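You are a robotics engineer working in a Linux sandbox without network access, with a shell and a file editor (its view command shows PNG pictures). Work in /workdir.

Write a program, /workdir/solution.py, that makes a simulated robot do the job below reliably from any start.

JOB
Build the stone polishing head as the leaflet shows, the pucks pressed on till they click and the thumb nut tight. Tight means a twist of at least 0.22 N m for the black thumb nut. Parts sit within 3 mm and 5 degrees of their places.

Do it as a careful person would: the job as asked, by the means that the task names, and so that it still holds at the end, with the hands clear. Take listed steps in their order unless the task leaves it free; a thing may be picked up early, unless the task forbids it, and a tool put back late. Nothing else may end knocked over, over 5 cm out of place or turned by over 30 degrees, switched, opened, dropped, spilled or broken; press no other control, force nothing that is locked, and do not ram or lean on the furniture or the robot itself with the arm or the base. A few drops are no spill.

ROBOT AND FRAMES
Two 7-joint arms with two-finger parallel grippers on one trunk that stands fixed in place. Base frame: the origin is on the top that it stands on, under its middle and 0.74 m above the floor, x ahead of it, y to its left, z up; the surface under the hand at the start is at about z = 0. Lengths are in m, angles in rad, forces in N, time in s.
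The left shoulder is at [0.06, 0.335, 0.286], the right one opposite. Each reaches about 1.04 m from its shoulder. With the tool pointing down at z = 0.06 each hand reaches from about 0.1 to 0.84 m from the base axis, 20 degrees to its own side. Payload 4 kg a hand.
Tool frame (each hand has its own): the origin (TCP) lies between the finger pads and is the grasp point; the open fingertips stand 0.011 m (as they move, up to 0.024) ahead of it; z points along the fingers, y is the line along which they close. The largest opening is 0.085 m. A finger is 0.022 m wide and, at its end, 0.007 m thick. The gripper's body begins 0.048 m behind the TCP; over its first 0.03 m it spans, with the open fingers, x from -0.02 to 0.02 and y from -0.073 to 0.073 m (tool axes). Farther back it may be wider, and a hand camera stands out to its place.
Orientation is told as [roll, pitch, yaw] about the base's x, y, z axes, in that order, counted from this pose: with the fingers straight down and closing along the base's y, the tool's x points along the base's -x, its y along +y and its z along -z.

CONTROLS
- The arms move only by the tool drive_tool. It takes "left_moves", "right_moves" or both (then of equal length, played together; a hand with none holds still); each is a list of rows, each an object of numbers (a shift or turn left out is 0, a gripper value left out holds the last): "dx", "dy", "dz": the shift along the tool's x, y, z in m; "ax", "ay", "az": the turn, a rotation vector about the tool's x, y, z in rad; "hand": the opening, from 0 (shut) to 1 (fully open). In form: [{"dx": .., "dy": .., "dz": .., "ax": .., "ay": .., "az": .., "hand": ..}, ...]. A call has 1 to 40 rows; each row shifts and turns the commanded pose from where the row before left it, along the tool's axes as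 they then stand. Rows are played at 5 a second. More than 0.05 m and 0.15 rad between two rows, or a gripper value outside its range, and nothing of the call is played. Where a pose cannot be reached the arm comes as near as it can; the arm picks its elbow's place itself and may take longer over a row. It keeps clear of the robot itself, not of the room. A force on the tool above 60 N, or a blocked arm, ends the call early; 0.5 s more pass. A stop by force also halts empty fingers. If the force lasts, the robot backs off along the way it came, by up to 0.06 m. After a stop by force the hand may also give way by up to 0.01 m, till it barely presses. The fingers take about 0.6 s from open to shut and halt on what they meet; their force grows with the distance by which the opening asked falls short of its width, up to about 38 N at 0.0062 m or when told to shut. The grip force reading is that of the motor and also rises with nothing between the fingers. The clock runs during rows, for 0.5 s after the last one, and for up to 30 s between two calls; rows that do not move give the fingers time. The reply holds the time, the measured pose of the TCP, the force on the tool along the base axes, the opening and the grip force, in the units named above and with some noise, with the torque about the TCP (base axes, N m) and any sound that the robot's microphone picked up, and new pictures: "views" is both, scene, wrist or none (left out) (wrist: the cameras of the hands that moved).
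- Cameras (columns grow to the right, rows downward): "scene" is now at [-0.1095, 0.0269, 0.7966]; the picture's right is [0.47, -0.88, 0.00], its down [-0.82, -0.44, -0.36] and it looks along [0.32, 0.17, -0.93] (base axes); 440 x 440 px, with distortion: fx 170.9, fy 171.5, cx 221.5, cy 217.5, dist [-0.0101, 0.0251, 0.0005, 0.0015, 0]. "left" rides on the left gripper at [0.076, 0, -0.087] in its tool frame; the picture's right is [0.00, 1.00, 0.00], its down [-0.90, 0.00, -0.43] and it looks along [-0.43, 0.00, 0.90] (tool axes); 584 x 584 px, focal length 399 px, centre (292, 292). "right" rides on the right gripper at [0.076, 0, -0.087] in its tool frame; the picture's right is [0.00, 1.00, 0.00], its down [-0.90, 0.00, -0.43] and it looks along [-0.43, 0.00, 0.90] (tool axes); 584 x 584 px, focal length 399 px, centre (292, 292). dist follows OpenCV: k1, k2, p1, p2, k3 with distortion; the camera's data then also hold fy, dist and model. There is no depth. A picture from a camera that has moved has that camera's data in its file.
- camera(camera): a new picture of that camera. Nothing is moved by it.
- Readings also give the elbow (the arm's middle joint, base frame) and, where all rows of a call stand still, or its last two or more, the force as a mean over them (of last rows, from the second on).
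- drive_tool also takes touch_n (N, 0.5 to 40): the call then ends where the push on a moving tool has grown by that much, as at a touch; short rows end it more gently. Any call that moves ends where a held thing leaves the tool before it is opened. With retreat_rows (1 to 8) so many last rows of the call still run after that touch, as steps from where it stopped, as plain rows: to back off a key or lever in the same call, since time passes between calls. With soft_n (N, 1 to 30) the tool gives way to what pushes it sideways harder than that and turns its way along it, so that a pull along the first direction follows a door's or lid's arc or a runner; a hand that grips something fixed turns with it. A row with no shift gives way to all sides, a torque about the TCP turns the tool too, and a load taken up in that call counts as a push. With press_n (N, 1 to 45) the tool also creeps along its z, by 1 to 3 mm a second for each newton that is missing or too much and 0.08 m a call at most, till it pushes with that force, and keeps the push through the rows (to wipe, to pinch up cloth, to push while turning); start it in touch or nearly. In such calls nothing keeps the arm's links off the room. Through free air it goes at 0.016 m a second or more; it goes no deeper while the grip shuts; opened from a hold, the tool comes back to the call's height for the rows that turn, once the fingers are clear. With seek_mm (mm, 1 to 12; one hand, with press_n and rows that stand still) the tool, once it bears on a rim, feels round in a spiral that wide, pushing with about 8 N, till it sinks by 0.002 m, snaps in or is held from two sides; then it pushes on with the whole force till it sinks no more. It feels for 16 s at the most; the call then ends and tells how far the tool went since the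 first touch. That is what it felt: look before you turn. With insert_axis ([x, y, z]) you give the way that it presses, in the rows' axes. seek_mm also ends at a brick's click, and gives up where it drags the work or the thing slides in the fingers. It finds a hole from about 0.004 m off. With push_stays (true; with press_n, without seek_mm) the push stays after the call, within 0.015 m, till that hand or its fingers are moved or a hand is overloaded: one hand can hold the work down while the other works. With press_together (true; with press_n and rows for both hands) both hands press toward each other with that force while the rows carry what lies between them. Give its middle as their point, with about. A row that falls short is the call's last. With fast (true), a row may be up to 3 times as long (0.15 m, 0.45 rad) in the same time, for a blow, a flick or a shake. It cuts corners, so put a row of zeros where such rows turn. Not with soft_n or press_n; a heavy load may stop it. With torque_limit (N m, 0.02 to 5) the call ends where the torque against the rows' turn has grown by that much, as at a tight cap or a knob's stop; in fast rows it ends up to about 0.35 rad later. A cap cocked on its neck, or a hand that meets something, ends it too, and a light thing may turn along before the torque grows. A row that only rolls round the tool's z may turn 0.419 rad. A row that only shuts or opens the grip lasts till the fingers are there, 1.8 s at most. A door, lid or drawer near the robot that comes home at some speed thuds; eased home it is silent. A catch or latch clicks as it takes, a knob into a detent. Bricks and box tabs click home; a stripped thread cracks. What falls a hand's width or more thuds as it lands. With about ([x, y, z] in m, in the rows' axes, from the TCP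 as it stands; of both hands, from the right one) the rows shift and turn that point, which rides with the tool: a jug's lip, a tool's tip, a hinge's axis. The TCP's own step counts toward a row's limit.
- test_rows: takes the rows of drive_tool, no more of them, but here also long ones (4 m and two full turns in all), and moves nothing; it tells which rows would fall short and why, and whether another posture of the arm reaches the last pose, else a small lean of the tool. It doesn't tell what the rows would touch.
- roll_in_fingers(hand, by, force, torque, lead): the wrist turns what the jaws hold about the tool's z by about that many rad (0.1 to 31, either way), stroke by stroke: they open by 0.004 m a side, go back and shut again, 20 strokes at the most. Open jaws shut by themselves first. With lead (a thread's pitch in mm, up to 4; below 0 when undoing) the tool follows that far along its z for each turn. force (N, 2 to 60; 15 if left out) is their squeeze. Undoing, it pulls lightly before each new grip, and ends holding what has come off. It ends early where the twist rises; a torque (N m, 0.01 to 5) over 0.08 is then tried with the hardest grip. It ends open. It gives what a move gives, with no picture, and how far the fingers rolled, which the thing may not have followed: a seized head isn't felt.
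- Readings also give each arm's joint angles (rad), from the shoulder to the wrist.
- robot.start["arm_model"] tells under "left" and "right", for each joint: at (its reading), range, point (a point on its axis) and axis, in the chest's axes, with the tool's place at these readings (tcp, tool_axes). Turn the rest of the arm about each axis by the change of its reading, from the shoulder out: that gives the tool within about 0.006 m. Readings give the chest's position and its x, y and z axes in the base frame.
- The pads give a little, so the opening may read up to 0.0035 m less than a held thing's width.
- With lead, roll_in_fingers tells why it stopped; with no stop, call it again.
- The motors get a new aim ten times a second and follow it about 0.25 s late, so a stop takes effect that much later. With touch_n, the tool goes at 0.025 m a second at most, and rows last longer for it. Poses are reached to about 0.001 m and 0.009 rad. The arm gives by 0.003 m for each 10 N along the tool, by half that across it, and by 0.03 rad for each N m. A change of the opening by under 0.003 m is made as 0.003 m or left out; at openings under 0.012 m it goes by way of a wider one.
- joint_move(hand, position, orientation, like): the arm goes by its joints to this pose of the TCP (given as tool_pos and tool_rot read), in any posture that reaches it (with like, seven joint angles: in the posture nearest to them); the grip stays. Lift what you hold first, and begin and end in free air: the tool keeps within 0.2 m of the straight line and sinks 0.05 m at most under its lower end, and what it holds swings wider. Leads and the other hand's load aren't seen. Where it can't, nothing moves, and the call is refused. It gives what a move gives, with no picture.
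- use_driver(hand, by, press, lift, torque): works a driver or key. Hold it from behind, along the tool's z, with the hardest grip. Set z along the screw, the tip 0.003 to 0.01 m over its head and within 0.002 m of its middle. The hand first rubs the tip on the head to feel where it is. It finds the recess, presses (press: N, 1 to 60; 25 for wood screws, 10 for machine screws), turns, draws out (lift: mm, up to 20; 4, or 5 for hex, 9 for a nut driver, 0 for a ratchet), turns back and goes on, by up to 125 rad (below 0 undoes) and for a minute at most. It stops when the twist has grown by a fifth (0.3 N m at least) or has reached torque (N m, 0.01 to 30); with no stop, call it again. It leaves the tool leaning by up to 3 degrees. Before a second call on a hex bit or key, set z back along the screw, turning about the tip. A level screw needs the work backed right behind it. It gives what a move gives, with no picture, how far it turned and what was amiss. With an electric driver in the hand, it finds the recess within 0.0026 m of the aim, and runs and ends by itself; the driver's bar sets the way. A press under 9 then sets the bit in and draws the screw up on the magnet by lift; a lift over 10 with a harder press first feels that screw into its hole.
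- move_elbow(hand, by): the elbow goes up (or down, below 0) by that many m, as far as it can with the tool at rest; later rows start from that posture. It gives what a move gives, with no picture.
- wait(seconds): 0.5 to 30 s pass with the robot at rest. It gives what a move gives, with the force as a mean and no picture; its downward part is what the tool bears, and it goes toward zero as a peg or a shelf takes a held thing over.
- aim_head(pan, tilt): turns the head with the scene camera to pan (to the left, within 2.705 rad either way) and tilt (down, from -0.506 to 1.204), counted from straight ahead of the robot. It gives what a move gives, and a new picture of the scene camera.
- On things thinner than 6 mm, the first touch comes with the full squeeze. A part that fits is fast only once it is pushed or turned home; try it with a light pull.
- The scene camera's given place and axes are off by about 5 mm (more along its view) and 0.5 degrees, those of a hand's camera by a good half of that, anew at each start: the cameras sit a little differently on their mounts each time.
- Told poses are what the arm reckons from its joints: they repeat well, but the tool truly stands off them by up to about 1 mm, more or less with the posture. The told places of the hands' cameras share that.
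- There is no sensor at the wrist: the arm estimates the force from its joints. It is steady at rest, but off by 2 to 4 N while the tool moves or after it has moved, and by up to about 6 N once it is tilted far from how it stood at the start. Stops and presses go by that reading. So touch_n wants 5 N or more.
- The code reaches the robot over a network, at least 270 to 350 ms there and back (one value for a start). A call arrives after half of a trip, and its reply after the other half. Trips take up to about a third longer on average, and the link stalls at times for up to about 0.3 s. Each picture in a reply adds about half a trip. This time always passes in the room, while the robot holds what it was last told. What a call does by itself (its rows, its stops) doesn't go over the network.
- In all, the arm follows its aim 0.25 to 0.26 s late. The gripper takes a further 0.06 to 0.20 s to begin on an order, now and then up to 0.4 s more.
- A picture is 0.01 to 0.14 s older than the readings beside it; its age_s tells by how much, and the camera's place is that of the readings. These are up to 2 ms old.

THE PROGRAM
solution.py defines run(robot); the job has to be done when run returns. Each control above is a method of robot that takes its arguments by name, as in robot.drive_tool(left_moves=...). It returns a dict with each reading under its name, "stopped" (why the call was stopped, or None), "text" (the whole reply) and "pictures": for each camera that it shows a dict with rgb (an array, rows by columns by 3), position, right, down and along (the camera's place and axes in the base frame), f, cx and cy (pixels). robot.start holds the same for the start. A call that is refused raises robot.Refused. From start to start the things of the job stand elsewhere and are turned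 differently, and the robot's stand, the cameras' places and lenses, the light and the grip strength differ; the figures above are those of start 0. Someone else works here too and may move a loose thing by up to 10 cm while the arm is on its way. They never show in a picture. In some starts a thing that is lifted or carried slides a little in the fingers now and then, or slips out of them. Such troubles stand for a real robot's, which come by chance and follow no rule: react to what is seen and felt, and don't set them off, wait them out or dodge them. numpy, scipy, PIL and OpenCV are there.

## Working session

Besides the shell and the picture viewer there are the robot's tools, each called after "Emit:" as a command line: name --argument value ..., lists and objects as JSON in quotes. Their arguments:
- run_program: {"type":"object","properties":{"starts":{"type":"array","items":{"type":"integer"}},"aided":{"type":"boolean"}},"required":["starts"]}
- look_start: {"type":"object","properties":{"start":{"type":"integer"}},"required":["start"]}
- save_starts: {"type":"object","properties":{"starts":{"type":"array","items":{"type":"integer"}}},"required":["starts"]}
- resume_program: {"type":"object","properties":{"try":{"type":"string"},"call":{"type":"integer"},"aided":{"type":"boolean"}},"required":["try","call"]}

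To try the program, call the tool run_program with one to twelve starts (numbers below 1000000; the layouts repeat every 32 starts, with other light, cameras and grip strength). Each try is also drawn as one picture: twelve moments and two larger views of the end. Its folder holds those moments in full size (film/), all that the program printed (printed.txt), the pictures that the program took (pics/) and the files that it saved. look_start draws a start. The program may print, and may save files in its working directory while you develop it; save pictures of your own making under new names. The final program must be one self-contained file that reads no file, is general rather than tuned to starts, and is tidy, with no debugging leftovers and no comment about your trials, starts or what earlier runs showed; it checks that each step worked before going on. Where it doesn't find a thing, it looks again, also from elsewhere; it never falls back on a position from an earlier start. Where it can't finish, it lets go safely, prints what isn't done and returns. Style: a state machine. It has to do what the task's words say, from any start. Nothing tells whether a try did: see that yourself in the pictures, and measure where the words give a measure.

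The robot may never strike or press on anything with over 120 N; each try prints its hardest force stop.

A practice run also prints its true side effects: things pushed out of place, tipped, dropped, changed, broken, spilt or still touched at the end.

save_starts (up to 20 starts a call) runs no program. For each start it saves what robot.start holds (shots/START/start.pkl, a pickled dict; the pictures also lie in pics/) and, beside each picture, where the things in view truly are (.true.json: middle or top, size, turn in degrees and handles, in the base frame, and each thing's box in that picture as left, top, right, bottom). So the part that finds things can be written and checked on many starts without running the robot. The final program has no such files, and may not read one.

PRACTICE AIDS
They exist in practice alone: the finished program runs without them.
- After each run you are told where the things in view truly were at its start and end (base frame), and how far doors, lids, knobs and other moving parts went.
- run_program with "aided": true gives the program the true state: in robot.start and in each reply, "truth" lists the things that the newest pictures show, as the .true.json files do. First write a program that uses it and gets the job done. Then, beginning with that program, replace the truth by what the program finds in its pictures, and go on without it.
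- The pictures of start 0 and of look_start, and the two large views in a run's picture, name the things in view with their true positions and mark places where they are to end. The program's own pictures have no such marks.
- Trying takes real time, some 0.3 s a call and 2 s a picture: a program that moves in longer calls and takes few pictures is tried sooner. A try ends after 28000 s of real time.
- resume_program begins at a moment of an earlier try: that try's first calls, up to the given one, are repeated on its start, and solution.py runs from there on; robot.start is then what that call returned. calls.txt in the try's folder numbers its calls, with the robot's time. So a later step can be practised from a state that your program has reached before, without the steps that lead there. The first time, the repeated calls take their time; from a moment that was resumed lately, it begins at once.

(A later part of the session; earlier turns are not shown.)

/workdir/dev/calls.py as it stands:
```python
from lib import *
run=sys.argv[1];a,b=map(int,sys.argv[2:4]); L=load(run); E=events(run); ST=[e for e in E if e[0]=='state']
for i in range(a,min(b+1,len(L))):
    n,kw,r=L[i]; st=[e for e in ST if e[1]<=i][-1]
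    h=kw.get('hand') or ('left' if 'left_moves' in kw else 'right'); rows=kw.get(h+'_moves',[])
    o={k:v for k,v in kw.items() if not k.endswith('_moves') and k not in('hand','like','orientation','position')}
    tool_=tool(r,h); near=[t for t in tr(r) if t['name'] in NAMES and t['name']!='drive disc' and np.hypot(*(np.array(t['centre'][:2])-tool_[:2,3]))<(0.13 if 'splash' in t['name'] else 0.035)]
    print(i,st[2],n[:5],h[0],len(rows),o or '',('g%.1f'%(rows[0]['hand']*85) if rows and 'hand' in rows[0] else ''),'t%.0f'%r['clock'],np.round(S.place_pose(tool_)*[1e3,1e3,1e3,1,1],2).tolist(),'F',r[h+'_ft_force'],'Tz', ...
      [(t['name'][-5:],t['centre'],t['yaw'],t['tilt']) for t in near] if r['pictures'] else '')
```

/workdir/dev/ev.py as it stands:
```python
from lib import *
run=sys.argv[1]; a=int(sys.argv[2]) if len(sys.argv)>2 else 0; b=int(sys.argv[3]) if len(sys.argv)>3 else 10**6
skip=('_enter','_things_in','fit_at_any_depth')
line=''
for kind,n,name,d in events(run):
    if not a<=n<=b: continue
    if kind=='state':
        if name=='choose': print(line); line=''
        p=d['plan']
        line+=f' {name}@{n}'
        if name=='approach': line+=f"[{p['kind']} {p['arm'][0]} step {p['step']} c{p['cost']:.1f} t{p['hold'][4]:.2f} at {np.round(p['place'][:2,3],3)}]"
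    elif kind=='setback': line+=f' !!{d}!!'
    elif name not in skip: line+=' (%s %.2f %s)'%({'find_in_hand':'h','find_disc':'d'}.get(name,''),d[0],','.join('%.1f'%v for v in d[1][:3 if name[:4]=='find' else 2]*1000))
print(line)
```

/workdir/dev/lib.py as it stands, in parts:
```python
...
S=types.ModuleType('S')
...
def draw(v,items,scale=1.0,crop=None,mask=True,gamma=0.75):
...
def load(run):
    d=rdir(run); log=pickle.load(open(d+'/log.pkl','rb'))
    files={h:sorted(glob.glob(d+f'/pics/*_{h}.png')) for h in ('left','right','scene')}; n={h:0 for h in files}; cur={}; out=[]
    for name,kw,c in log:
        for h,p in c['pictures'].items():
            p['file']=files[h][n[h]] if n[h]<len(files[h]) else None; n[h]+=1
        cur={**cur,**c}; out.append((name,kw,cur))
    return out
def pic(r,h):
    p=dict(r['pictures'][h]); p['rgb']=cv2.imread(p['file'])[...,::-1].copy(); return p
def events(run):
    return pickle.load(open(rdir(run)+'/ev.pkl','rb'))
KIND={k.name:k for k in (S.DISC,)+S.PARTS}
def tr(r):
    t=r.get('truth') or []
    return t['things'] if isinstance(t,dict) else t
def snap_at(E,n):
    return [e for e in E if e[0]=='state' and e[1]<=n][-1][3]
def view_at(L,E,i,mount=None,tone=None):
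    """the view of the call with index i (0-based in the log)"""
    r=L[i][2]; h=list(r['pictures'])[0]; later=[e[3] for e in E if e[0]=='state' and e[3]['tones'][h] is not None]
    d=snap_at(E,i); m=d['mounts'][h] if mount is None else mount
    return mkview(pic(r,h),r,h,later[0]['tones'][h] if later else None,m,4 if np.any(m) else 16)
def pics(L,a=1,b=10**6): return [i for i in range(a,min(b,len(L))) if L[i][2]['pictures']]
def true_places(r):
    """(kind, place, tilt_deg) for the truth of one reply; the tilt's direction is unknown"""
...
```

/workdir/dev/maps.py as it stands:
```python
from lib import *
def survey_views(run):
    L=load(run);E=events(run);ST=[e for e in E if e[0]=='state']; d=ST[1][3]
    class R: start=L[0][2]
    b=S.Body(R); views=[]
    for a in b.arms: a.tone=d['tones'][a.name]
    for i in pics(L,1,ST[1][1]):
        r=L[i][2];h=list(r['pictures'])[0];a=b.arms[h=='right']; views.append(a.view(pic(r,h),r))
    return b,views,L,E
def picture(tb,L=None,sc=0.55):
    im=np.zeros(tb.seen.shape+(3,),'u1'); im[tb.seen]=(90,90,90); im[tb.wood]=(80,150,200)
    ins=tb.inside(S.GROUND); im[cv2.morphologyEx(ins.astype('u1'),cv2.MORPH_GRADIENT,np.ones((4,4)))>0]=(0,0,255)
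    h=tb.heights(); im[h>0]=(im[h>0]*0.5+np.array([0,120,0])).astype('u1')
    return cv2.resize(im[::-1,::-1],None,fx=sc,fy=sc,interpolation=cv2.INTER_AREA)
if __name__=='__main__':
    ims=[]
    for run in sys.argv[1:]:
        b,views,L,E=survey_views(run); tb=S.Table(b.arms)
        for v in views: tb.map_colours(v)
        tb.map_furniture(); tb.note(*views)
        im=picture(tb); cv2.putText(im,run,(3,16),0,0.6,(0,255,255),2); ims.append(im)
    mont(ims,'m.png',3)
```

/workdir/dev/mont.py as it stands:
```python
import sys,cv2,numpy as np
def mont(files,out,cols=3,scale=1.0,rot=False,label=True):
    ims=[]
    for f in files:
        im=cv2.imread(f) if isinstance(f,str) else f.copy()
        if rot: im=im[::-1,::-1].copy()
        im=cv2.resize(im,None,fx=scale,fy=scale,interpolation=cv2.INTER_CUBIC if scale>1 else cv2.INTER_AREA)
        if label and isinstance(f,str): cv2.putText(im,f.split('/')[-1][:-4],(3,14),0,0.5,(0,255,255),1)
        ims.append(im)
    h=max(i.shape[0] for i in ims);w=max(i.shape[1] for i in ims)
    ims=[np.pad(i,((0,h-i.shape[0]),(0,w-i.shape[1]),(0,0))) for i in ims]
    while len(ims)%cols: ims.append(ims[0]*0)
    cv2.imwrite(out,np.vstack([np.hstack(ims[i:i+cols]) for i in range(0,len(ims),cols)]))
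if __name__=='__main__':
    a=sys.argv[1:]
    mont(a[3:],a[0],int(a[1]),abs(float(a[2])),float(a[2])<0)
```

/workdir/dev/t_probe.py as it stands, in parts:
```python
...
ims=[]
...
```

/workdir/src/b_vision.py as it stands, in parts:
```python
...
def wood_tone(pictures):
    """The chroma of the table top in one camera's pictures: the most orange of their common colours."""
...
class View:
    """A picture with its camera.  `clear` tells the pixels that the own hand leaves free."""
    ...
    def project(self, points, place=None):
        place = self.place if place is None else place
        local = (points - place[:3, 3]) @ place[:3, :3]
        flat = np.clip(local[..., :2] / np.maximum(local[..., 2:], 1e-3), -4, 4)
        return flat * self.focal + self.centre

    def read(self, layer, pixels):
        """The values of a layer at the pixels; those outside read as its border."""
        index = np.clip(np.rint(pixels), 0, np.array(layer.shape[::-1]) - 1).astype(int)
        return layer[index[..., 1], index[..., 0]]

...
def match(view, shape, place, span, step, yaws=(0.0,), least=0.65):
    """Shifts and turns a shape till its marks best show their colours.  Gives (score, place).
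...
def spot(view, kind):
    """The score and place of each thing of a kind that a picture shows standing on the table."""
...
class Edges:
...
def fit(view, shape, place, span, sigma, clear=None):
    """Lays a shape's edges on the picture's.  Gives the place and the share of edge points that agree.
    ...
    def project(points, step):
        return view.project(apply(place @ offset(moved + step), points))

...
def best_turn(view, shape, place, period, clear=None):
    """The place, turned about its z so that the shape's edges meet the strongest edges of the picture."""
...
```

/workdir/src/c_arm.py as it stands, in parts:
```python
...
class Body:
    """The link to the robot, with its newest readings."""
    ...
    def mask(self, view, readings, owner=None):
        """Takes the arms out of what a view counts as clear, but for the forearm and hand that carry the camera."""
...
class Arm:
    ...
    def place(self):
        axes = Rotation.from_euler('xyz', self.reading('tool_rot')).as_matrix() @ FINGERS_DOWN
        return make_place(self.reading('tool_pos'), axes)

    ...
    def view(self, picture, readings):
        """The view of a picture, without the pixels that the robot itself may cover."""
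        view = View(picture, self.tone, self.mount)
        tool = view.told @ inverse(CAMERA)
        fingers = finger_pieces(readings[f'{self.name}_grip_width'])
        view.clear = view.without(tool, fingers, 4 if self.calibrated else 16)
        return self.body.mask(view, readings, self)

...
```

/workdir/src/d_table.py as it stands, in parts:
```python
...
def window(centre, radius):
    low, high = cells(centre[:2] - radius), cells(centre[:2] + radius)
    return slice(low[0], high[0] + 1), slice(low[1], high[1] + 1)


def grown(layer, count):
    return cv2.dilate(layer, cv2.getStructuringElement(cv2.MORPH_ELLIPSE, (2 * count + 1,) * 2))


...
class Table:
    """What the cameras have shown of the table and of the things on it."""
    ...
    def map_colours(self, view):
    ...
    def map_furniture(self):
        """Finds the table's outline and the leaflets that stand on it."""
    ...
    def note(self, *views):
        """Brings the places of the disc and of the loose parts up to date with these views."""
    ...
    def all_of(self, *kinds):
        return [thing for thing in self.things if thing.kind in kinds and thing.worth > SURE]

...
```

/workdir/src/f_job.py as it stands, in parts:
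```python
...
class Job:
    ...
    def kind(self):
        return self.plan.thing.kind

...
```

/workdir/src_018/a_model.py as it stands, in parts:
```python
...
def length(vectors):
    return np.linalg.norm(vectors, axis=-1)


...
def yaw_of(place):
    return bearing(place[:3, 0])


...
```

```bash
cd /workdir/dev; ls ../runs | awk -F_ '{print $1}' | uniq -c | tail -8; cat > t_appr2.py <<'EOF'
from lib import *
from multiprocessing import Pool
import time
def one(run):
    L=load(run);E=events(run);ST=[e for e in E if e[0]=='state'];out=[]
    for i in pics(L):
        st=[e for e in ST if e[1]<=i][-1]; d=st[3]
        if st[2]!='approach' or d['plan'] is None: continue
        v=view_at(L,E,i); kind=KIND[d['plan']['kind']]; T=[(p,t) for k,p,t in true_places(L[i][2]) if k is kind]
        if not T: continue
        P=d['plan']['place']; tp,tilt=min(T,key=lambda q:S.length(q[0][:2,3]-P[:2,3]))
        turn=0.15*bool(kind.period); sc,pl=S.match(v,kind.shape,P,0.012,0.001,np.unique([-turn,0,turn]),least=0.2)
        def fine(pl):
            if kind is S.NUT: pl=S.best_turn(v,kind.shape,pl,kind.period)
            return S.fit(v,kind.shape,pl,(0.002,0.002,0.0015,0,0,turn),(0.003,0.003,0.001,0,0,turn))
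        a=fine(pl); b=max([a,fine(P)],key=lambda f:f.share)
        c=fine(S.fit(v,kind.shape,pl,(0.008,0.008,0,0,0,0),(0.005,0.005,0,0,0,turn)).place); c2=max([a,c],key=lambda f:f.share)
        row=[S.length(tp[:2,3]-P[:2,3])*1e3,tilt,sc]
        for f in (a,b,c,c2): row+=[S.length(tp[:2,3]-f.place[:2,3])*1e3,f.share]
        out.append((kind.name,run,i,*row))
    return out
if __name__=='__main__':
    runs=[r[1:3]+':'+r.split('start')[1] for r in sorted(map(lambda p:p.split('/')[-1],glob.glob('/workdir/runs/0*_start*'))) if int(r[:3]) in map(int,sys.argv[1:])]
    with Pool(2) as p: R=sum(p.map(one,runs,1),[])
    pickle.dump(R,open('appr2.pkl','wb'))
    G=np.array([r[3:] for r in R]); ok=(G[:,0]<11)&(G[:,1]<3); print(len(R),ok.sum())
    for n,k in zip('abcd',(3,5,7,9)):
        e,s=G[ok,k],G[ok,k+1]; print(n,'err pct',np.percentile(e,[50,90,99,100]).round(2),'share',np.percentile(s,[0,1,5,50]).round(2),'rejected',(s<.35).sum(),'wrong',((s>=.35)&(e>2)).sum())
    for r in R:
        if r[3]>=11 or r[4]>=3 or max(r[6::2])>2 or min(r[7::2])<0.45: print(r[:3],np.round(r[3:],2))
EOF
time python3 t_appr2.py 18 20
```

```text
      1 013
      4 014
      1 015
      4 016
      4 017
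      8 018
      6 019
     10 020
282 268
a err pct [0.78 1.73 6.41 7.23] share [0.2  0.27 0.42 0.84] rejected 13 wrong 8
b err pct [0.74 1.43 2.08 2.76] share [0.55 0.62 0.69 0.84] rejected 0 wrong 7
c err pct [0.76 1.46 2.09 2.78] share [0.59 0.63 0.67 0.85] rejected 0 wrong 7
d err pct [0.75 1.43 2.09 2.76] share [0.59 0.63 0.68 0.85] rejected 0 wrong 7
('washer', '18:33', 347) [1.04 0.   1.   2.04 0.87 2.04 0.87 2.03 0.87 2.04 0.87]
('brush block', '18:38', 261) [16.86  0.    0.48 15.3   0.64 15.3   0.64 15.1   0.65 15.1   0.65]
('puck', '18:53', 219) [3.7  0.   0.97 7.23 0.33 1.21 0.75 1.21 0.74 1.21 0.74]
('brush block', '18:53', 315) [434.12   0.     0.03 428.56   0.04 435.69   0.08 424.86   0.09 424.86   0.09]
('brush block', '18:53', 344) [12.1   0.    0.09  6.75  0.22  6.75  0.22  6.58  0.2   6.75  0.22]
('cushion ring', '18:58', 74) [0.75 0.   1.   1.98 0.95 1.99 0.96 2.01 0.95 1.98 0.95]
('cushion ring', '18:58', 96) [3.44 0.   0.94 2.76 0.98 2.76 0.98 2.78 0.98 2.76 0.98]
('brush block', '18:60', 237) [21.16  0.    0.23 14.49  0.57 14.49  0.57 14.37  0.59 14.37  0.59]
('brush block', '18:60', 266) [11.23  0.    0.8   0.93  0.71  0.93  0.71  0.88  0.68  0.93  0.71]
('brush block', '20:39', 267) [6.6  0.   0.93 2.01 0.85 2.01 0.85 1.92 0.8  2.01 0.85]
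('washer', '20:39', 323) [99.17  0.    0.   98.73  0.05 98.73  0.05 97.3   0.04 98.73  0.05]
('thumb nut', '20:41', 328) [1.48 0.   1.   2.52 0.6  2.52 0.6  2.55 0.62 2.55 0.62]
('thumb nut', '20:41', 347) [1.94 0.   1.   2.04 0.73 2.06 0.73 2.07 0.73 2.07 0.73]
('puck', '20:45', 220) [1.33 0.   1.   5.83 0.31 0.95 0.77 1.   0.77 1.   0.77]
('puck', '20:45', 226) [5.64 0.   1.   6.23 0.29 0.85 0.77 1.07 0.76 1.07 0.76]
('puck', '20:45', 232) [0.34 0.   1.   5.85 0.32 0.93 0.73 0.9  0.74 0.9  0.74]
('puck', '20:45', 238) [0.39 0.   1.   6.26 0.3  0.54 0.77 0.54 0.77 0.54 0.77]
('puck', '20:45', 244) [0.42 0.   1.   5.99 0.3  0.65 0.8  0.64 0.8  0.64 0.8 ]
('puck', '20:45', 250) [0.52 0.   1.   5.78 0.27 0.87 0.76 0.9  0.76 0.9  0.76]
('puck', '20:45', 256) [0.15 0.   1.   6.31 0.29 0.72 0.74 0.71 0.74 0.71 0.74]
('puck', '20:45', 262) [0.45 0.   1.   6.35 0.28 0.74 0.78 0.74 0.79 0.74 0.79]
('cushion ring', '20:51', 138) [ 5.17 42.    0.65  4.34  0.28  4.34  0.28  4.3   0.27  4.34  0.28]
('cushion ring', '20:51', 148) [ 4.85 42.    0.65  4.74  0.27  4.74  0.27  1.38  0.31  1.38  0.31]
('cushion ring', '20:51', 154) [ 1.44 42.    0.7   4.44  0.25  4.44  0.25  4.52  0.21  4.44  0.25]
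('cushion ring', '20:51', 164) [ 5.46 42.    0.65  1.64  0.37  1.64  0.37  1.63  0.37  1.63  0.37]
('cushion ring', '20:51', 224) [ 7.2  44.    0.65  2.56  0.35  2.56  0.35  2.58  0.34  2.56  0.35]
('cushion ring', '20:55', 52) [85.77  0.    0.   85.32  0.05 85.32  0.05 82.07  0.05 82.07  0.05]
('puck', '20:65', 174) [0.58 0.   0.97 2.31 0.36 0.81 0.73 0.82 0.73 0.82 0.73]
('brush block', '20:65', 201) [96.55  0.    0.   96.78  0.03 96.78  0.03 94.37  0.03 94.37  0.03]
('cushion ring', '20:75', 164) [0.69 0.   1.   6.46 0.24 0.79 0.8  0.82 0.8  0.82 0.8 ]
('cushion ring', '20:75', 170) [0.76 0.   1.   6.31 0.29 0.64 0.89 0.66 0.92 0.66 0.92]
('cushion ring', '20:75', 178) [0.72 0.   1.   6.41 0.26 0.61 0.91 0.61 0.91 0.61 0.91]
('cushion ring', '20:90', 101) [1.85 0.   0.94 2.   0.98 2.   0.98 2.02 0.98 2.   0.98]
('cushion ring', '20:90', 119) [1.08 0.   1.   2.13 0.96 2.13 0.96 2.15 0.96 2.13 0.96]
('thumb nut', '20:90', 359) [71.48  0.    0.   72.95  0.06 72.95  0.06 72.38  0.09 72.38  0.09]
('washer', '20:92', 382) [0.59 0.   1.   6.41 0.2  0.78 0.89 0.78 0.88 0.78 0.88]
real	0m24.034s
user	0m45.980s
sys	0m0.790s
```

```bash
cd /workdir/dev; python3 ev.py 20:51 95 260 | cut -c1-170 | head -90; cat ../runs/020_start51/printed.txt | cut -c1-200 | head -40
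```

```text
 choose@103 approach@103[cushion ring r step None c2.3 t0.29 at [0.172 0.328]] ( 0.97 0.8,-0.1) grasp@108 (h 0.93 0.0,0.6,0.0) carry@114 set_down@117
 choose@120 retrieve@120
 choose@131 approach@135[cushion ring l step 0 c0.4 t0.00 at [0.345 0.151]] ( 0.28 1.1,-1.2) !!the cushion ring is not where it was!! recover@139
 choose@141 retrieve@141
 choose@145 approach@145[cushion ring l step 0 c0.0 t0.00 at [0.345 0.151]] ( 0.27 1.4,-1.3) !!the cushion ring is not where it was!! recover@149
 choose@151 retrieve@151
 choose@151 approach@151[cushion ring l step 0 c0.1 t0.00 at [0.349 0.149]] ( 0.25 3.7,-0.8) !!the cushion ring is not where it was!! recover@155
 choose@157 retrieve@157
 choose@161 approach@161[cushion ring l step 0 c0.1 t0.00 at [0.344 0.151]] ( 0.37 -0.1,0.0) grasp@165 (h 0.29 0.3,-0.4,0.0) carry@171 align@175 (h 0.16 0.0,0.0,1.4) (h 0
 choose@217 approach@217[cushion ring l step 0 c0.1 t0.00 at [0.349 0.155]] ( 0.35 -0.8,-0.6) grasp@225 (h 0.30 0.2,-0.5,0.0) carry@231 !!stopped in row 8 (left hand): th
 choose@238 retrieve@238
 choose@247 search@247
 choose@250 search@250
 choose@257 search@257
 choose@260 search@260
approach: the cushion ring is not where it was
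approach: the cushion ring is not where it was
approach: the cushion ring is not where it was
retake: the cushion ring does not sit right
carry: stopped in row 8 (left hand): the held thing left the tool; the commanded pose is now the measured one
   astray cushion ring 0.08 [0.495 0.455 0.049] 86
Not done: cushion ring, puck, puck, puck, brush block, brush block, brush block, washer, thumb nut, splash ring
calls 285 pics 67 cpu 123
```

```bash
cd /workdir/dev; python3 calls.py 20:51 104 136 | cut -c1-190; python3 - <<'EOF'
from lib import *
L=load('20:51')
for i in pics(L,100,250):
    print(i,[(k.name[:5],p[:3,3].round(3).tolist(),round(t)) for k,p,t in true_places(L[i][2]) if k in (S.RING,S.NUT)])
EOF
```

```text
104 approach drive r 2   t251 [170.2, 329.1, 93.1, -0.1, 0.29] F [2.7, 0.3, -0.6] Tz 0.01 w56.3   
105 approach drive r 2   t252 [173.1, 327.7, 92.0, -0.17, 0.29] F [0.5, 1.6, 0.3] Tz 0.07 w56.0   
106 approach drive r 2   t253 [172.7, 328.1, 76.9, -0.18, 0.3] F [1.2, 0.8, 0.3] Tz 0.07 w56.3   
107 approach drive r 1 {'views': 'wrist'}  t254 [172.6, 328.1, 76.8, -0.18, 0.3] F [1.0, 0.8, 0.5] Tz 0.06 w56.0   [(' ring', [0.173, 0.328, 0.005], -104.0, 0)]
108 grasp drive r 2   t256 [173.4, 328.4, 66.2, -0.17, 0.29] F [2.1, 0.7, 1.5] Tz 0.04 w56.0   
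109 grasp drive r 11 {'touch_n': 8.0}  t259 [172.9, 328.3, 29.9, -0.17, 0.29] F [1.5, 1.9, 1.3] Tz 0.2 w56.0   
110 grasp drive r 2   t260 [173.0, 328.6, 26.0, -0.18, 0.29] F [1.3, 1.1, 1.5] Tz 0.04 w56.0   
111 grasp drive r 1  g46.0 t262 [173.0, 328.6, 26.2, -0.18, 0.29] F [1.1, 1.0, 1.4] Tz 0.04 w45.9   
112 grasp drive r 1  g41.0 t263 [173.1, 328.6, 26.1, -0.18, 0.29] F [1.1, 1.1, 1.4] Tz 0.05 w42.8   
113 grasp drive r 1 {'views': 'wrist'}  t264 [173.1, 328.6, 26.1, -0.18, 0.29] F [1.2, 1.1, 1.3] Tz 0.06 w42.8   [(' ring', [0.173, 0.328, 0.005], -104.0, 0)]
114 carry drive r 3   t266 [173.1, 328.2, 46.1, -0.18, 0.29] F [0.9, 0.5, -0.1] Tz 0.02 w42.8   
115 carry drive r 3   t267 [173.6, 328.4, 94.8, -0.18, 0.29] F [0.6, 0.4, 0.9] Tz 0.05 w42.8   
116 carry drive r 11   t270 [350.5, 150.4, 93.6, 1.05, 0.3] F [0.4, -0.7, 2.4] Tz 0.17 w42.8   
117 set_down drive r 16 {'touch_n': 8.0}  t274 [350.2, 151.3, 40.1, 1.05, 0.3] F [1.2, 0.2, 2.2] Tz 0.08 w42.8 stopped in row 14 (right hand): the force on the tool changed by as much as was
118 set_down drive r 1  g51.0 t275 [350.1, 151.4, 40.1, 1.05, 0.3] F [1.1, 0.8, 1.0] Tz 0.05 w51.5   
119 set_down drive r 5   t277 [349.7, 151.1, 90.2, 1.05, 0.3] F [0.7, 0.5, -0.2] Tz 0.06 w51.5   
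120 retrieve drive r 2   t278 [349.6, 151.2, 93.0, 1.05, 0.3] F [0.2, -0.6, -0.9] Tz 0.06 w51.5   
121 retrieve drive r 8   t281 [347.5, 152.2, 132.7, 1.84, 0.14] F [0.4, 0.1, -0.2] Tz 0.0 w51.5   
122 retrieve drive r 7   t283 [346.0, 153.8, 166.0, 2.53, -0.0] F [0.7, 1.6, 0.7] Tz 0.12 w51.5   
123 retrieve drive r 1 {'views': 'wrist'}  t284 [346.0, 153.8, 166.3, 2.53, -0.0] F [0.6, 1.5, 0.8] Tz 0.12 w51.5   [(' ring', [0.349, 0.148, 0.018], -22.0, 42), ('b nut', [0.345, 0.166, 0.0
124 retrieve drive r 12   t288 [357.8, 175.3, 220.6, 1.23, -0.0] F [1.0, 0.5, -1.1] Tz 0.04 w51.5   
125 retrieve drive r 1 {'views': 'wrist'}  t289 [357.9, 175.2, 220.7, 1.23, -0.0] F [0.9, 0.4, -1.2] Tz 0.03 w51.5   [(' ring', [0.349, 0.148, 0.018], -22.0, 42), ('b nut', [0.345, 0.166, 0.
126 retrieve drive r 5   t292 [347.6, 149.1, 145.2, 0.82, -0.0] F [1.7, 0.6, 1.9] Tz 0.02 w51.5   
127 retrieve drive r 1 {'views': 'wrist'}  t293 [347.7, 149.2, 145.5, 0.83, -0.0] F [1.8, 0.6, 1.8] Tz 0.02 w51.5   [(' ring', [0.349, 0.148, 0.018], -22.0, 42), ('b nut', [0.345, 0.166, 0.0
128 retrieve drive r 12   t297 [362.4, 143.9, 187.7, -0.47, 0.0] F [0.5, 0.6, 0.0] Tz -0.09 w51.5   
129 retrieve move_ r 0 {'by': 0.2}  t298 [362.3, 144.1, 187.8, -0.47, 0.0] F [1.5, -0.3, 0.0] Tz -0.08 w51.5  ['right hand out of reach, approached as far as the arm can: row 1'] 
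130 retrieve drive r 1 {'views': 'wrist'}  t299 [362.3, 144.0, 187.6, -0.47, 0.0] F [1.4, -0.1, -0.1] Tz -0.08 w51.5   [(' ring', [0.349, 0.148, 0.018], -22.0, 42), ('b nut', [0.345, 0.166, 
131 choose drive r 8   t303 [398.7, -55.4, 303.7, -0.01, 0.0] F [0.9, 1.3, 0.1] Tz -0.01 w51.5   
132 choose drive r 7   t305 [362.8, -200.9, 400.9, 0.4, -0.0] F [1.7, 0.0, -0.6] Tz 0.08 w51.5   
133 choose joint r 0   t309 [538.9, -591.7, 600.2, -0.5, -1.1] F [1.4, 0.4, -1.1] Tz -0.13 w51.5   
134 choose joint l 0   t313 [363.8, 201.0, 400.2, -0.4, -0.0] F [-0.4, -0.9, 0.1] Tz -0.13 w79.5   
135 approach drive l 1  g56.0 t314 [364.2, 201.3, 400.2, -0.4, -0.0] F [-0.5, -0.8, 0.0] Tz -0.13 w56.3   
136 approach drive l 10   t317 [343.4, 150.1, 94.1, -0.52, -0.0] F [-1.8, -2.6, 1.3] Tz 0.02 w56.3   
102 [('cushi', [0.208, 0.464, 0.018], 0), ('cushi', [0.317, 0.518, 0.018], 0), ('cushi', [0.173, 0.328, 0.0], 0), ('thumb', [0.344, 0.166, 0.0], 0)]
107 [('cushi', [0.208, 0.464, 0.018], 0), ('cushi', [0.317, 0.518, 0.018], 0), ('cushi', [0.173, 0.328, 0.0], 0), ('thumb', [0.344, 0.166, 0.0], 0)]
113 [('cushi', [0.208, 0.464, 0.018], 0), ('cushi', [0.317, 0.518, 0.018], 0), ('cushi', [0.173, 0.328, 0.0], 0), ('thumb', [0.344, 0.166, 0.0], 0)]
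123 [('cushi', [0.208, 0.464, 0.018], 0), ('cushi', [0.317, 0.518, 0.018], 0), ('cushi', [0.349, 0.148, 0.013], 42), ('thumb', [0.345, 0.166, 0.0], 0)]
125 [('cushi', [0.208, 0.464, 0.018], 0), ('cushi', [0.317, 0.518, 0.018], 0), ('cushi', [0.349, 0.148, 0.013], 42), ('thumb', [0.345, 0.166, 0.0], 0)]
127 [('cushi', [0.208, 0.464, 0.018], 0), ('cushi', [0.317, 0.518, 0.018], 0), ('cushi', [0.349, 0.148, 0.013], 42), ('thumb', [0.345, 0.166, 0.0], 0)]
130 [('cushi', [0.208, 0.464, 0.018], 0), ('cushi', [0.317, 0.518, 0.018], 0), ('cushi', [0.349, 0.148, 0.013], 42), ('thumb', [0.345, 0.166, 0.0], 0)]
138 [('cushi', [0.208, 0.464, 0.018], 0), ('cushi', [0.317, 0.518, 0.018], 0), ('cushi', [0.349, 0.148, 0.013], 42), ('thumb', [0.345, 0.166, 0.0], 0)]
142 [('cushi', [0.208, 0.464, 0.018], 0), ('cushi', [0.317, 0.518, 0.018], 0), ('cushi', [0.349, 0.148, 0.013], 42), ('thumb', [0.345, 0.166, 0.0], 0)]
144 [('cushi', [0.208, 0.464, 0.018], 0), ('cushi', [0.317, 0.518, 0.018], 0), ('cushi', [0.349, 0.148, 0.013], 42), ('thumb', [0.345, 0.166, 0.0], 0)]
148 [('cushi', [0.208, 0.464, 0.018], 0), ('cushi', [0.317, 0.518, 0.018], 0), ('cushi', [0.349, 0.148, 0.013], 42), ('thumb', [0.345, 0.166, 0.0], 0)]
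154 [('cushi', [0.208, 0.464, 0.018], 0), ('cushi', [0.317, 0.518, 0.018], 0), ('cushi', [0.349, 0.148, 0.013], 42), ('thumb', [0.345, 0.166, 0.0], 0)]
158 [('cushi', [0.208, 0.464, 0.018], 0), ('cushi', [0.317, 0.518, 0.018], 0), ('cushi', [0.349, 0.148, 0.013], 42), ('thumb', [0.345, 0.166, 0.0], 0)]
160 [('cushi', [0.208, 0.464, 0.018], 0), ('cushi', [0.317, 0.518, 0.018], 0), ('cushi', [0.349, 0.148, 0.013], 42), ('thumb', [0.345, 0.166, 0.0], 0)]
164 [('cushi', [0.208, 0.464, 0.018], 0), ('cushi', [0.317, 0.518, 0.018], 0), ('cushi', [0.349, 0.148, 0.013], 42), ('thumb', [0.345, 0.166, 0.0], 0)]
170 [('cushi', [0.208, 0.464, 0.018], 0), ('cushi', [0.317, 0.518, 0.018], 0), ('cushi', [0.349, 0.148, 0.013], 42), ('thumb', [0.344, 0.167, 0.0], 0)]
175 [('cushi', [0.208, 0.464, 0.018], 0), ('cushi', [0.317, 0.518, 0.018], 0), ('cushi', [0.217, 0.586, 0.08], 42), ('thumb', [0.344, 0.167, 0.0], 0)]
178 [('cushi', [0.208, 0.464, 0.018], 0), ('cushi', [0.317, 0.518, 0.018], 0), ('cushi', [0.22, 0.587, 0.054], 28), ('thumb', [0.344, 0.167, 0.0], 0)]
184 [('cushi', [0.208, 0.464, 0.018], 0), ('cushi', [0.317, 0.518, 0.018], 0), ('cushi', [0.219, 0.587, 0.032], 32), ('thumb', [0.344, 0.167, 0.0], 0)]
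192 [('cushi', [0.208, 0.464, 0.018], 0), ('cushi', [0.317, 0.518, 0.018], 0), ('cushi', [0.218, 0.586, 0.032], 25), ('thumb', [0.344, 0.167, 0.0], 0)]
200 [('cushi', [0.208, 0.464, 0.018], 0), ('cushi', [0.318, 0.518, 0.018], 0), ('cushi', [0.217, 0.585, 0.028], 14), ('thumb', [0.344, 0.167, 0.0], 0)]
224 [('cushi', [0.207, 0.464, 0.018], 0), ('cushi', [0.317, 0.518, 0.018], 0), ('cushi', [0.35, 0.148, 0.014], 44), ('thumb', [0.344, 0.166, 0.0], 0)]
230 [('cushi', [0.207, 0.464, 0.018], 0), ('cushi', [0.317, 0.518, 0.018], 0), ('cushi', [0.349, 0.148, 0.013], 43), ('thumb', [0.343, 0.166, 0.0], 0)]
240 [('cushi', [0.207, 0.464, 0.018], 0), ('cushi', [0.317, 0.518, 0.018], 0), ('cushi', [0.5, 0.469, 0.016], 90), ('thumb', [0.343, 0.166, 0.0], 0)]
242 [('cushi', [0.207, 0.464, 0.018], 0), ('cushi', [0.317, 0.518, 0.018], 0), ('cushi', [0.5, 0.469, 0.016], 90), ('thumb', [0.343, 0.166, 0.0], 0)]
244 [('cushi', [0.207, 0.464, 0.018], 0), ('cushi', [0.317, 0.518, 0.018], 0), ('cushi', [0.5, 0.469, 0.016], 90), ('thumb', [0.343, 0.166, 0.0], 0)]
246 [('cushi', [0.207, 0.464, 0.018], 0), ('cushi', [0.317, 0.518, 0.018], 0), ('cushi', [0.5, 0.469, 0.016], 90), ('thumb', [0.343, 0.166, 0.0], 0)]
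249 [('cushi', [0.207, 0.464, 0.018], 0), ('cushi', [0.317, 0.518, 0.018], 0), ('cushi', [0.5, 0.469, 0.016], 90), ('thumb', [0.343, 0.166, 0.0], 0)]
```

```bash
cd /workdir/dev; python3 - <<'EOF'
from lib import *
L=load('20:51');E=events('20:51')
for i in [0]+pics(L,1,104):
    print(i,list(L[i][2]['pictures']),[(p[:3,3].round(3).tolist()) for k,p,t in true_places(L[i][2]) if k is S.NUT],end=' | ')
for n in (30,103,117):
    d=snap_at(E,n); print('\n',n,[(k[:5],p[:2,3].round(3).tolist(),round(w,2)) for k,p,w in d['things']])
EOF
```

```text
0 ['scene', 'right', 'left'] [[0.344, 0.166, 0.0]] | 5 ['right'] [[0.344, 0.166, 0.0]] | 7 ['right'] [[0.344, 0.166, 0.0]] | 9 ['right'] [[0.344, 0.166, 0.0]] | 11 ['right'] [[0.344, 0.166, 0.0]] | 12 ['left'] [[0.344, 0.166, 0.0]] | 14 ['left'] [[0.344, 0.166, 0.0]] | 16 ['left'] [[0.344, 0.166, 0.0]] | 18 ['left'] [[0.344, 0.166, 0.0]] | 19 ['scene'] [[0.344, 0.166, 0.0]] | 20 ['scene'] [[0.344, 0.166, 0.0]] | 21 ['scene'] [[0.344, 0.166, 0.0]] | 22 ['scene'] [[0.344, 0.166, 0.0]] | 23 ['scene'] [[0.344, 0.166, 0.0]] | 30 ['left'] [[0.344, 0.166, 0.0]] | 32 ['left'] [[0.344, 0.166, 0.0]] | 34 ['left'] [[0.344, 0.166, 0.0]] | 36 ['left'] [[0.344, 0.166, 0.0]] | 40 ['left'] [[0.344, 0.166, 0.0]] | 46 ['left'] [[0.344, 0.166, 0.0]] | 50 ['left'] [[0.344, 0.166, 0.0]] | 52 ['left'] [[0.344, 0.166, 0.0]] | 57 ['left'] [[0.344, 0.166, 0.0]] | 63 ['left'] [[0.344, 0.166, 0.0]] | 70 ['left'] [[0.344, 0.166, 0.0]] | 74 ['left'] [[0.344, 0.166, 0.0]] | 76 ['left'] [[0.344, 0.166, 0.0]] | 82 ['left'] [[0.344, 0.166, 0.0]] | 91 ['right'] [[0.344, 0.166, 0.0]] | 95 ['right'] [[0.344, 0.166, 0.0]] | 102 ['right'] [[0.344, 0.166, 0.0]] | 
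 30 [('puck', [0.183, -0.549], np.float64(0.13)), ('puck', [0.232, -0.538], np.float64(0.12)), ('puck', [0.179, -0.195], np.float64(0.13)), ('brush', [0.326, -0.165], np.float64(0.24)), ('washe', [0.19, 0.083], np.float64(1.37)), ('washe', [0.232, -0.189], np.float64(0.11)), ('cushi', [0.336, 0.316], np.float64(1.98)), ('puck', [0.167, -0.051], np.float64(0.12)), ('puck', [0.166, -0.094], np.float64(0.11)), ('brush', [0.134, 0.261], np.float64(1.25)), ('brush', [0.46, 0.123], np.float64(0.91)), ('cushi', [0.042, 0.497], np.float64(1.15)), ('washe', [0.292, 0.756], np.float64(0.09)), ('cushi', [0.173, 0.327], np.float64(1.45)), ('puck', [0.43, 0.521], np.float64(0.7)), ('puck', [0.221, 0.172], np.float64(0.92)), ('puck', [0.255, 0.274], np.float64(0.96)), ('brush', [0.469, 0.255], np.float64(1.01))]

 103 [('puck', [0.183, -0.549], np.float64(0.13)), ('puck', [0.232, -0.538], np.float64(0.12)), ('puck', [0.179, -0.195], np.float64(0.13)), ('brush', [0.326, -0.165], np.float64(0.24)), ('washe', [0.19, 0.083], np.float64(1.37)), ('washe', [0.232, -0.189], np.float64(0.11)), ('puck', [0.167, -0.051], np.float64(0.12)), ('puck', [0.166, -0.094], np.float64(0.11)), ('brush', [0.134, 0.261], np.float64(1.25)), ('brush', [0.46, 0.123], np.float64(0.91)), ('washe', [0.292, 0.756], np.float64(0.09)), ('puck', [0.43, 0.521], np.float64(0.7)), ('puck', [0.221, 0.172], np.float64(0.92)), ('brush', [0.469, 0.255], np.float64(1.01)), ('puck', [0.254, 0.275], np.float64(1.49)), ('cushi', [0.172, 0.328], np.float64(2.63))]

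 117 [('puck', [0.183, -0.549], np.float64(0.13)), ('puck', [0.232, -0.538], np.float64(0.12)), ('puck', [0.179, -0.195], np.float64(0.13)), ('brush', [0.326, -0.165], np.float64(0.24)), ('washe', [0.19, 0.083], np.float64(1.37)), ('washe', [0.232, -0.189], np.float64(0.11)), ('puck', [0.167, -0.051], np.float64(0.12)), ('puck', [0.166, -0.094], np.float64(0.11)), ('brush', [0.46, 0.123], np.float64(0.91)), ('washe', [0.292, 0.756], np.float64(0.09)), ('puck', [0.43, 0.521], np.float64(0.7)), ('puck', [0.221, 0.172], np.float64(0.92)), ('brush', [0.469, 0.255], np.float64(1.01)), ('puck', [0.254, 0.276], np.float64(2.07)), ('brush', [0.137, 0.261], np.float64(3.45))]
```

```bash
cd /workdir/dev; cat t_probe.py; cat > t_nut.py <<'EOF'
from lib import *
run=sys.argv[1]; L=load(run);E=events(run)
class R: start=L[0][2]
b=S.Body(R); tb=S.Table(b.arms); d=snap_at(E,30); ims=[]
T=[p for k,p,t in true_places(L[0][2]) if k is S.NUT][0]
for a in b.arms: a.tone=d['tones'][a.name]
heads=[pic(L[i][2],'scene') for i in pics(L,1,28) if 'scene' in L[i][2]['pictures']]; ht=S.wood_tone(heads)
for i in pics(L,1,28):
    r=L[i][2];h=list(r['pictures'])[0]
    v=b.mask(S.View(pic(r,h),ht),r) if h=='scene' else b.arms[h=='right'].view(pic(r,h),r)
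    tb.map_colours(v)
    if v.read(v.clear,v.project(T[:3,3])):
        sp=[(round(s,2),(p[:2,3]-T[:2,3]).round(3)) for s,p in S.spot(v,S.NUT) if S.length(p[:2,3]-T[:2,3])<0.04]
        print(i,h,S.length(v.eye-T[:3,3]).round(2),sp)
        im=draw(v,[],4,(T[:3,3],70),mask=False); ims.append(im)
        v2=type('V',(),{})(); m=np.stack([v.colours['wood'],v.colours['dark'],v.colours['brass']],-1)*255.; v.rgb=m; ims.append(draw(v,[],4,(T[:3,3],70),mask=False))
w=S.window(T[:3,3],0.05); ims.append(cv2.resize(np.stack([tb.wood[w]*255]*3,-1).astype('u1'),(280,280),interpolation=0))
mont(ims,'m.png',6)
EOF
python3 t_nut.py 20:51
```

```text
from maps import *
import time
def probe(s):
    P=pickle.load(open(f'../runs/019_start{s}/probe.pkl','rb')); r0=pickle.load(open(f'../shots/{s%32}/start.pkl','rb'))
    class R: start=r0
    b=S.Body(R); views=[]
    for k,a in enumerate(sorted(b.arms,key=lambda a:a.name)):
        mine=[(p,r) for p,r in P[:8] if S.length(np.array(p['position'])-r[a.name+'_tool_pos'])<0.13]
        a.tone=S.wood_tone([p for p,r in mine]); views+=[a.view(p,r) for p,r in mine]
    tone=S.wood_tone([p for p,r in P[8:]]); heads=[b.mask(S.View(p,tone),r) for p,r in P[8:]]
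    return b,views,heads,P
ims=[]
for s in (43,58,41,60,37,53):
    b,views,heads,P=probe(s); tb=S.Table(b.arms); t=time.time()
    for v in views+heads: tb.map_colours(v)
    t1=time.time(); tb.map_furniture(); t2=time.time(); tb.disc=[p for r in (P[9][1],P[10][1],P[11][1],P[7][1],P[3][1],P[0][1]) for k,p,_ in true_places(r) if k is S.DISC][0]; pl=S.Planner(tb); t3=time.time()
    arm,pose=pl.viewpoint(S.SPLASH,None,[]); t4=time.time()
    T={t['name']:t for r in [pickle.load(open(f'../shots/{s%32}/start.pkl','rb'))]+[p[1] for p in P] for t in tr(r)}
    im=picture(tb,sc=1); im[::-1,::-1][tb.hints['splash ring']]=(0,255,255); sh=(pl.in_sight(pose,S.GROUND)>0)[::-1,::-1]
    im[cv2.morphologyEx(sh.astype('u1'),cv2.MORPH_GRADIENT,np.ones((3,3)))>0]=(255,0,0)
    ims.append(cv2.resize(im,None,fx=.6,fy=.6,interpolation=cv2.INTER_AREA))
    print(s,len(views),arm.name,pose.round(2),'t %.1f %.1f %.1f %.1f'%(t1-t,t2-t1,t3-t2,t4-t3),[(np.round((l@S.level(0.0965))[:2,3],3).tolist(),round(np.degrees(S.yaw_of(l))-90)) for l in tb.leaflets],[(t['centre'][:2],t['yaw']) for n,t in T.items() if 'leaflet' in n])
mont(ims,'m.png',3)
9 right 0.63 [(np.float64(0.47), array([0.003, 0.002]))]
11 right 0.66 []
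12 left 0.5 []
14 left 0.5 []
16 left 0.49 []
18 left 0.49 []
20 scene 0.96 []
21 scene 0.93 []
22 scene 0.94 []
23 scene 0.98 []
```

View /workdir/dev/m.png

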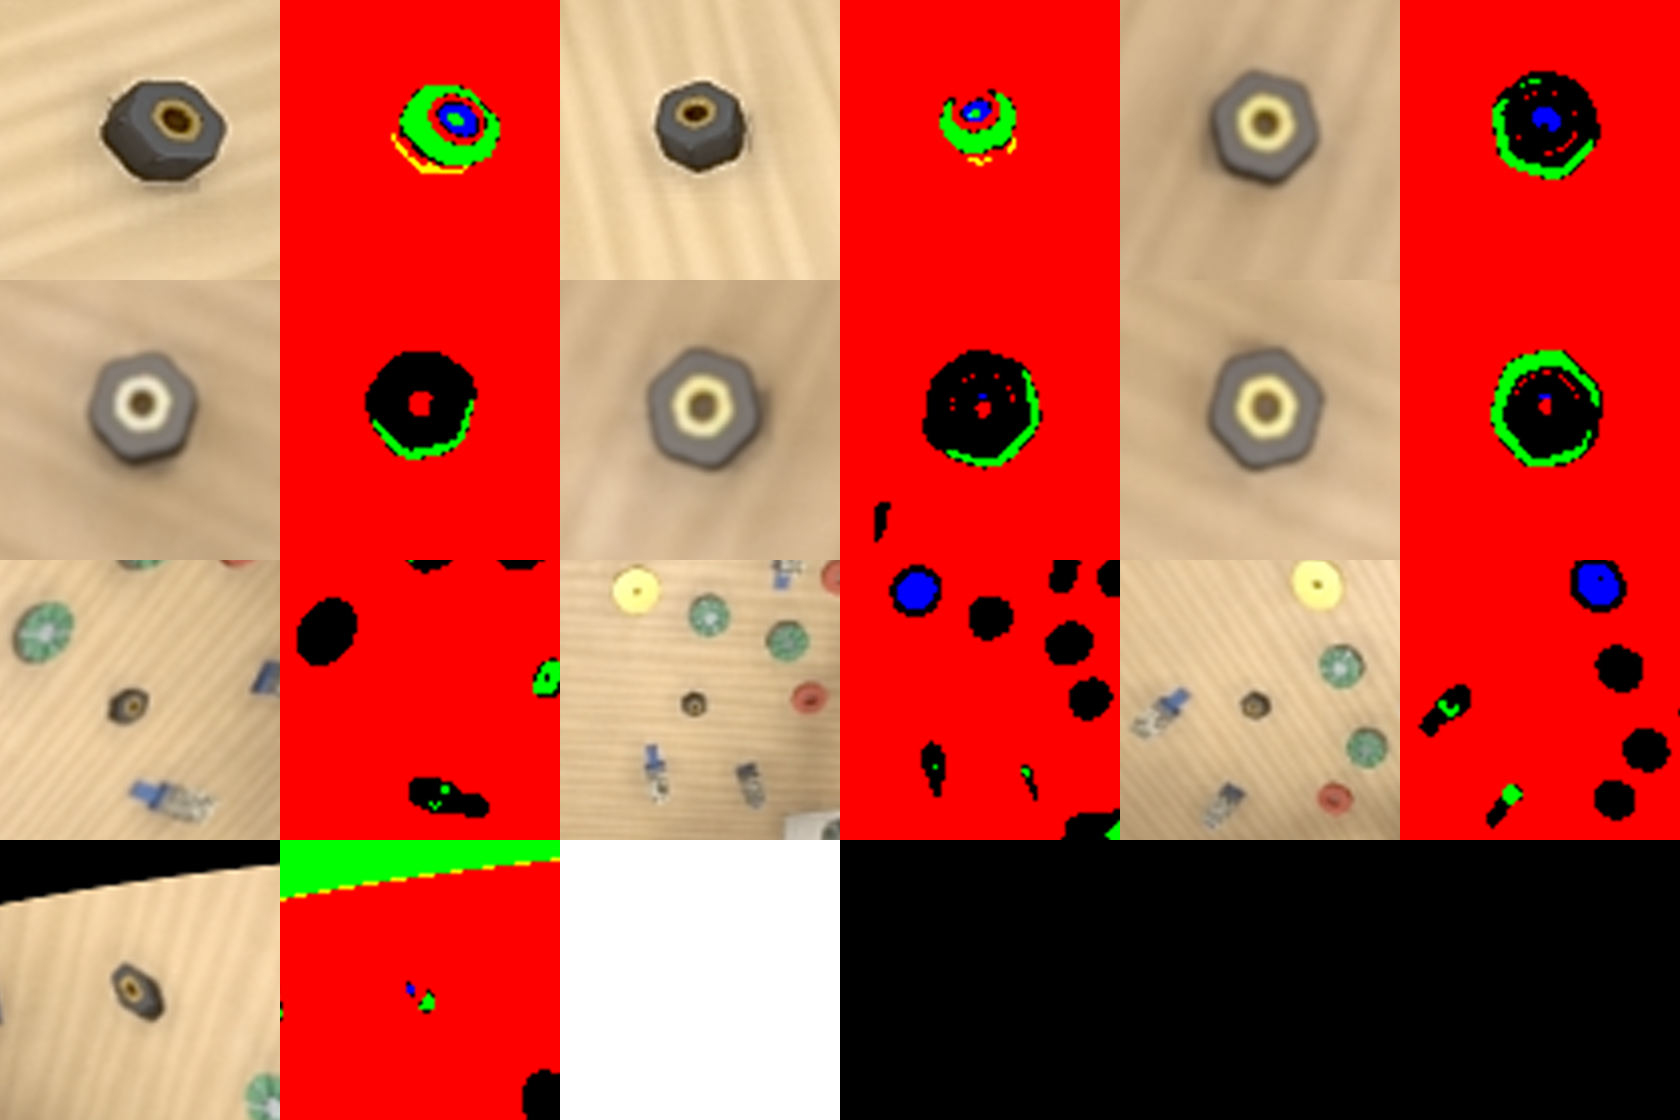

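```bash
cd /workdir/dev; cp -r ../src ../src_020; cat > t_survey.py <<'EOF'
from lib import *
from multiprocessing import Pool
def one(run):
    L=load(run);E=events(run); ST=[e for e in E if e[0]=='state']; end=ST[1][1]
    class R: start=L[0][2]
    b=S.Body(R); tb=S.Table(b.arms); I=pics(L,1,end); cam=lambda i:list(L[i][2]['pictures'])[0]
    P={i:pic(L[i][2],cam(i)) for i in I}; tones={h:S.wood_tone([P[i] for i in I if cam(i)==h]) for h in set(map(cam,I))}
    for a in b.arms: a.tone=tones[a.name]
    views=[];heads=[]
    for i in I:
        r=L[i][2]
        if cam(i)=='scene': heads.append(b.mask(S.View(P[i],tones['scene']),r))
        else: views.append(b.arms[cam(i)=='right'].view(P[i],r))
    for v in views+heads: tb.map_colours(v)
    tb.map_furniture(); bare=~S.grown(1-S.grown(tb.wood.astype('u1'),4),4).astype(bool); tb.note(*views)
    T=[]
    for i in [0]+I:
        for k,p,t in true_places(L[i][2]):
            if k is not S.DISC and not any(k is k2 and S.length(p[:2,3]-p2[:2,3])<0.01 for k2,p2 in T): T.append((k,p))
    near=lambda k,p,t:t.kind is k and S.length(t.place[:2,3]-p[:2,3])<0.02
    miss=[(k.name[:6],p[:2,3].round(2).tolist(),[round(float(t.worth),2) for t in tb.things if near(k,p,t)]) for k,p in T if not any(near(k,p,t) for t in tb.all_of(k))]
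    false=[(t.kind.name[:6],t.place[:2,3].round(2).tolist(),round(float(t.worth),2)) for t in tb.things if t.worth>0.2 and not any(near(k,p,t) for k,p in T)]
    nut=[round(float(t.worth),2) for t in tb.things for k,p in T if k is S.NUT and near(k,p,t)]
    hidden=[k.name[:6] for k,p in T if k is not S.SPLASH and bare[S.window(p[:3,3],0.012)].all()]
    return f"{run} nut {nut} leaflets {len(tb.leaflets)} disc {tb.disc is not None} miss {miss} false {false} taken-for-bare {hidden}"
if __name__=='__main__':
    runs=[r[1:3]+':'+r.split('start')[1] for r in sorted(map(lambda p:p.split('/')[-1],glob.glob('/workdir/runs/0*_start*'))) if int(r[:3]) in map(int,sys.argv[1:])]
    with Pool(2) as p:
        for s in p.map(one,runs,1): print(s)
EOF
time python3 t_survey.py 17 18 20
```

```text
17:15 nut [1.25] leaflets 1 disc True miss [] false [] taken-for-bare ['cushio', 'cushio', 'brush ']
17:20 nut [0.71] leaflets 1 disc True miss [('splash', [0.28, 0.53], [])] false [] taken-for-bare ['brush ', 'brush ']
17:29 nut [1.32] leaflets 1 disc True miss [] false [] taken-for-bare ['brush ']
17:8 nut [1.07] leaflets 1 disc True miss [] false [] taken-for-bare []
18:33 nut [1.34] leaflets 1 disc True miss [('splash', [0.31, 0.84], [])] false [] taken-for-bare ['cushio', 'brush ', 'brush ', 'thumb ']
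18:36 nut [1.58] leaflets 1 disc True miss [] false [] taken-for-bare ['thumb ']
18:37 nut [0.94] leaflets 1 disc True miss [('splash', [0.8, 0.07], [])] false [] taken-for-bare []
18:38 nut [0.48] leaflets 2 disc True miss [] false [] taken-for-bare ['brush ']
18:43 nut [0.85] leaflets 2 disc True miss [('cushio', [-0.06, 0.38], []), ('splash', [0.19, 0.88], [])] false [] taken-for-bare ['cushio', 'brush ', 'thumb ']
18:53 nut [1.51] leaflets 1 disc True miss [('splash', [0.18, 0.75], []), ('puck', [-0.04, 0.32], [])] false [] taken-for-bare ['cushio']
18:58 nut [1.33] leaflets 1 disc True miss [('splash', [0.74, -0.01], [0.09])] false [] taken-for-bare ['brush ']
18:60 nut [1.07] leaflets 1 disc True miss [('splash', [0.26, 0.9], [])] false [] taken-for-bare ['cushio', 'thumb ']
20:39 nut [0.79] leaflets 2 disc True miss [('splash', [0.29, 0.83], [])] false [] taken-for-bare ['cushio', 'cushio', 'thumb ']
20:41 nut [0.89] leaflets 2 disc True miss [] false [] taken-for-bare ['thumb ']
20:45 nut [1.25] leaflets 2 disc True miss [('splash', [0.3, 0.96], [])] false [('brush ', [0.37, -0.1], 0.2)] taken-for-bare ['cushio', 'thumb ']
20:51 nut [] leaflets 2 disc True miss [('splash', [0.31, 0.85], []), ('thumb ', [0.34, 0.17], [])] false [('brush ', [0.33, -0.16], 0.24)] taken-for-bare ['cushio', 'cushio', 'brush ', 'thumb ']
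20:55 nut [1.64] leaflets 2 disc True miss [] false [] taken-for-bare ['cushio', 'brush ', 'thumb ']
20:65 nut [1.37] leaflets 2 disc True miss [('splash', [0.31, 0.84], [])] false [] taken-for-bare ['brush ', 'thumb ']
20:69 nut [1.04] leaflets 1 disc True miss [('splash', [0.8, 0.07], [])] false [] taken-for-bare ['thumb ']
20:75 nut [1.01] leaflets 2 disc True miss [('cushio', [-0.06, 0.38], []), ('splash', [0.19, 0.88], [])] false [] taken-for-bare ['thumb ']
20:90 nut [1.21] leaflets 1 disc True miss [('splash', [0.74, -0.01], [])] false [] taken-for-bare ['cushio', 'brush ', 'brush ', 'thumb ']
20:92 nut [1.42] leaflets 2 disc True miss [('splash', [0.26, 0.9], [])] false [] taken-for-bare ['brush ', 'thumb ']
real	6m46.472s
user	13m6.801s
sys	0m2.853s
```

```bash
cd /workdir/dev; cat show.py | head -30; python3 show.py 20:51 239 250 3 0.9 584; python3 - <<'EOF'
from lib import *
d=snap_at(events('20:51'),240); print([(l[:2,3].round(3),np.degrees(S.yaw_of(l)).round()) for l in d['leaflets']])
L=load('20:51'); print([(t['name'],t['centre'],t['yaw'],t.get('size')) for t in tr(L[242][2]) if 'leaf' in t['name']])
EOF
```

```text
"""show.py run from to [cols scale px]: pictures with the job's beliefs drawn in"""
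from lib import *
run=sys.argv[1];a,b=map(int,sys.argv[2:4]); cols=int(sys.argv[4]) if len(sys.argv)>4 else 3; sc=float(sys.argv[5]) if len(sys.argv)>5 else 1.0; px=int(sys.argv[6]) if len(sys.argv)>6 else 0
L=load(run);E=events(run); ims=[]; ST=[e for e in E if e[0]=='state']
for i in pics(L,a,b+1):
    r=L[i][2]; h=list(r['pictures'])[0]; v=view_at(L,E,i); cur=[e for e in ST if e[1]<=i][-1]; nxt=([e for e in ST if e[1]>i] or [cur])[0][3]; d=cur[3]; items=[]
    if nxt['disc'] is not None:
        head=S.disc_shape()
        for k,st in enumerate(S.STEPS):
            if k not in nxt['todo']: head.add(st.kind.shape,st.site)
        items.append((head,nxt['disc']))
    c=None
    if d['held'] is not None:
        hp=tool(r,h)@(nxt['held'] if nxt['held'] is not None else d['held']); items.append((KIND[d['plan']['kind']].shape,hp)); c=tool(r,h)[:3,3]
    else: items+=[(KIND[n].shape,p) for n,p,w in nxt['things']]
    if c is None: c=tool(r,h)[:3,3]-[0,0,0.05]
    im=draw(v,items,sc,(c,px) if px else None); cv2.putText(im,f'{i} {cur[2]}',(3,16),0,0.6,(0,255,255),2); ims.append(im)
mont(ims,'m.png',cols)
[(array([ 0.471, -0.366]), np.float64(-1.0)), (array([0.507, 0.529]), np.float64(6.0))]
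[('polishing head leaflet', [0.607, 0.534, 0.133], -84.0, [0.42, 0.193, 0.265])]
```

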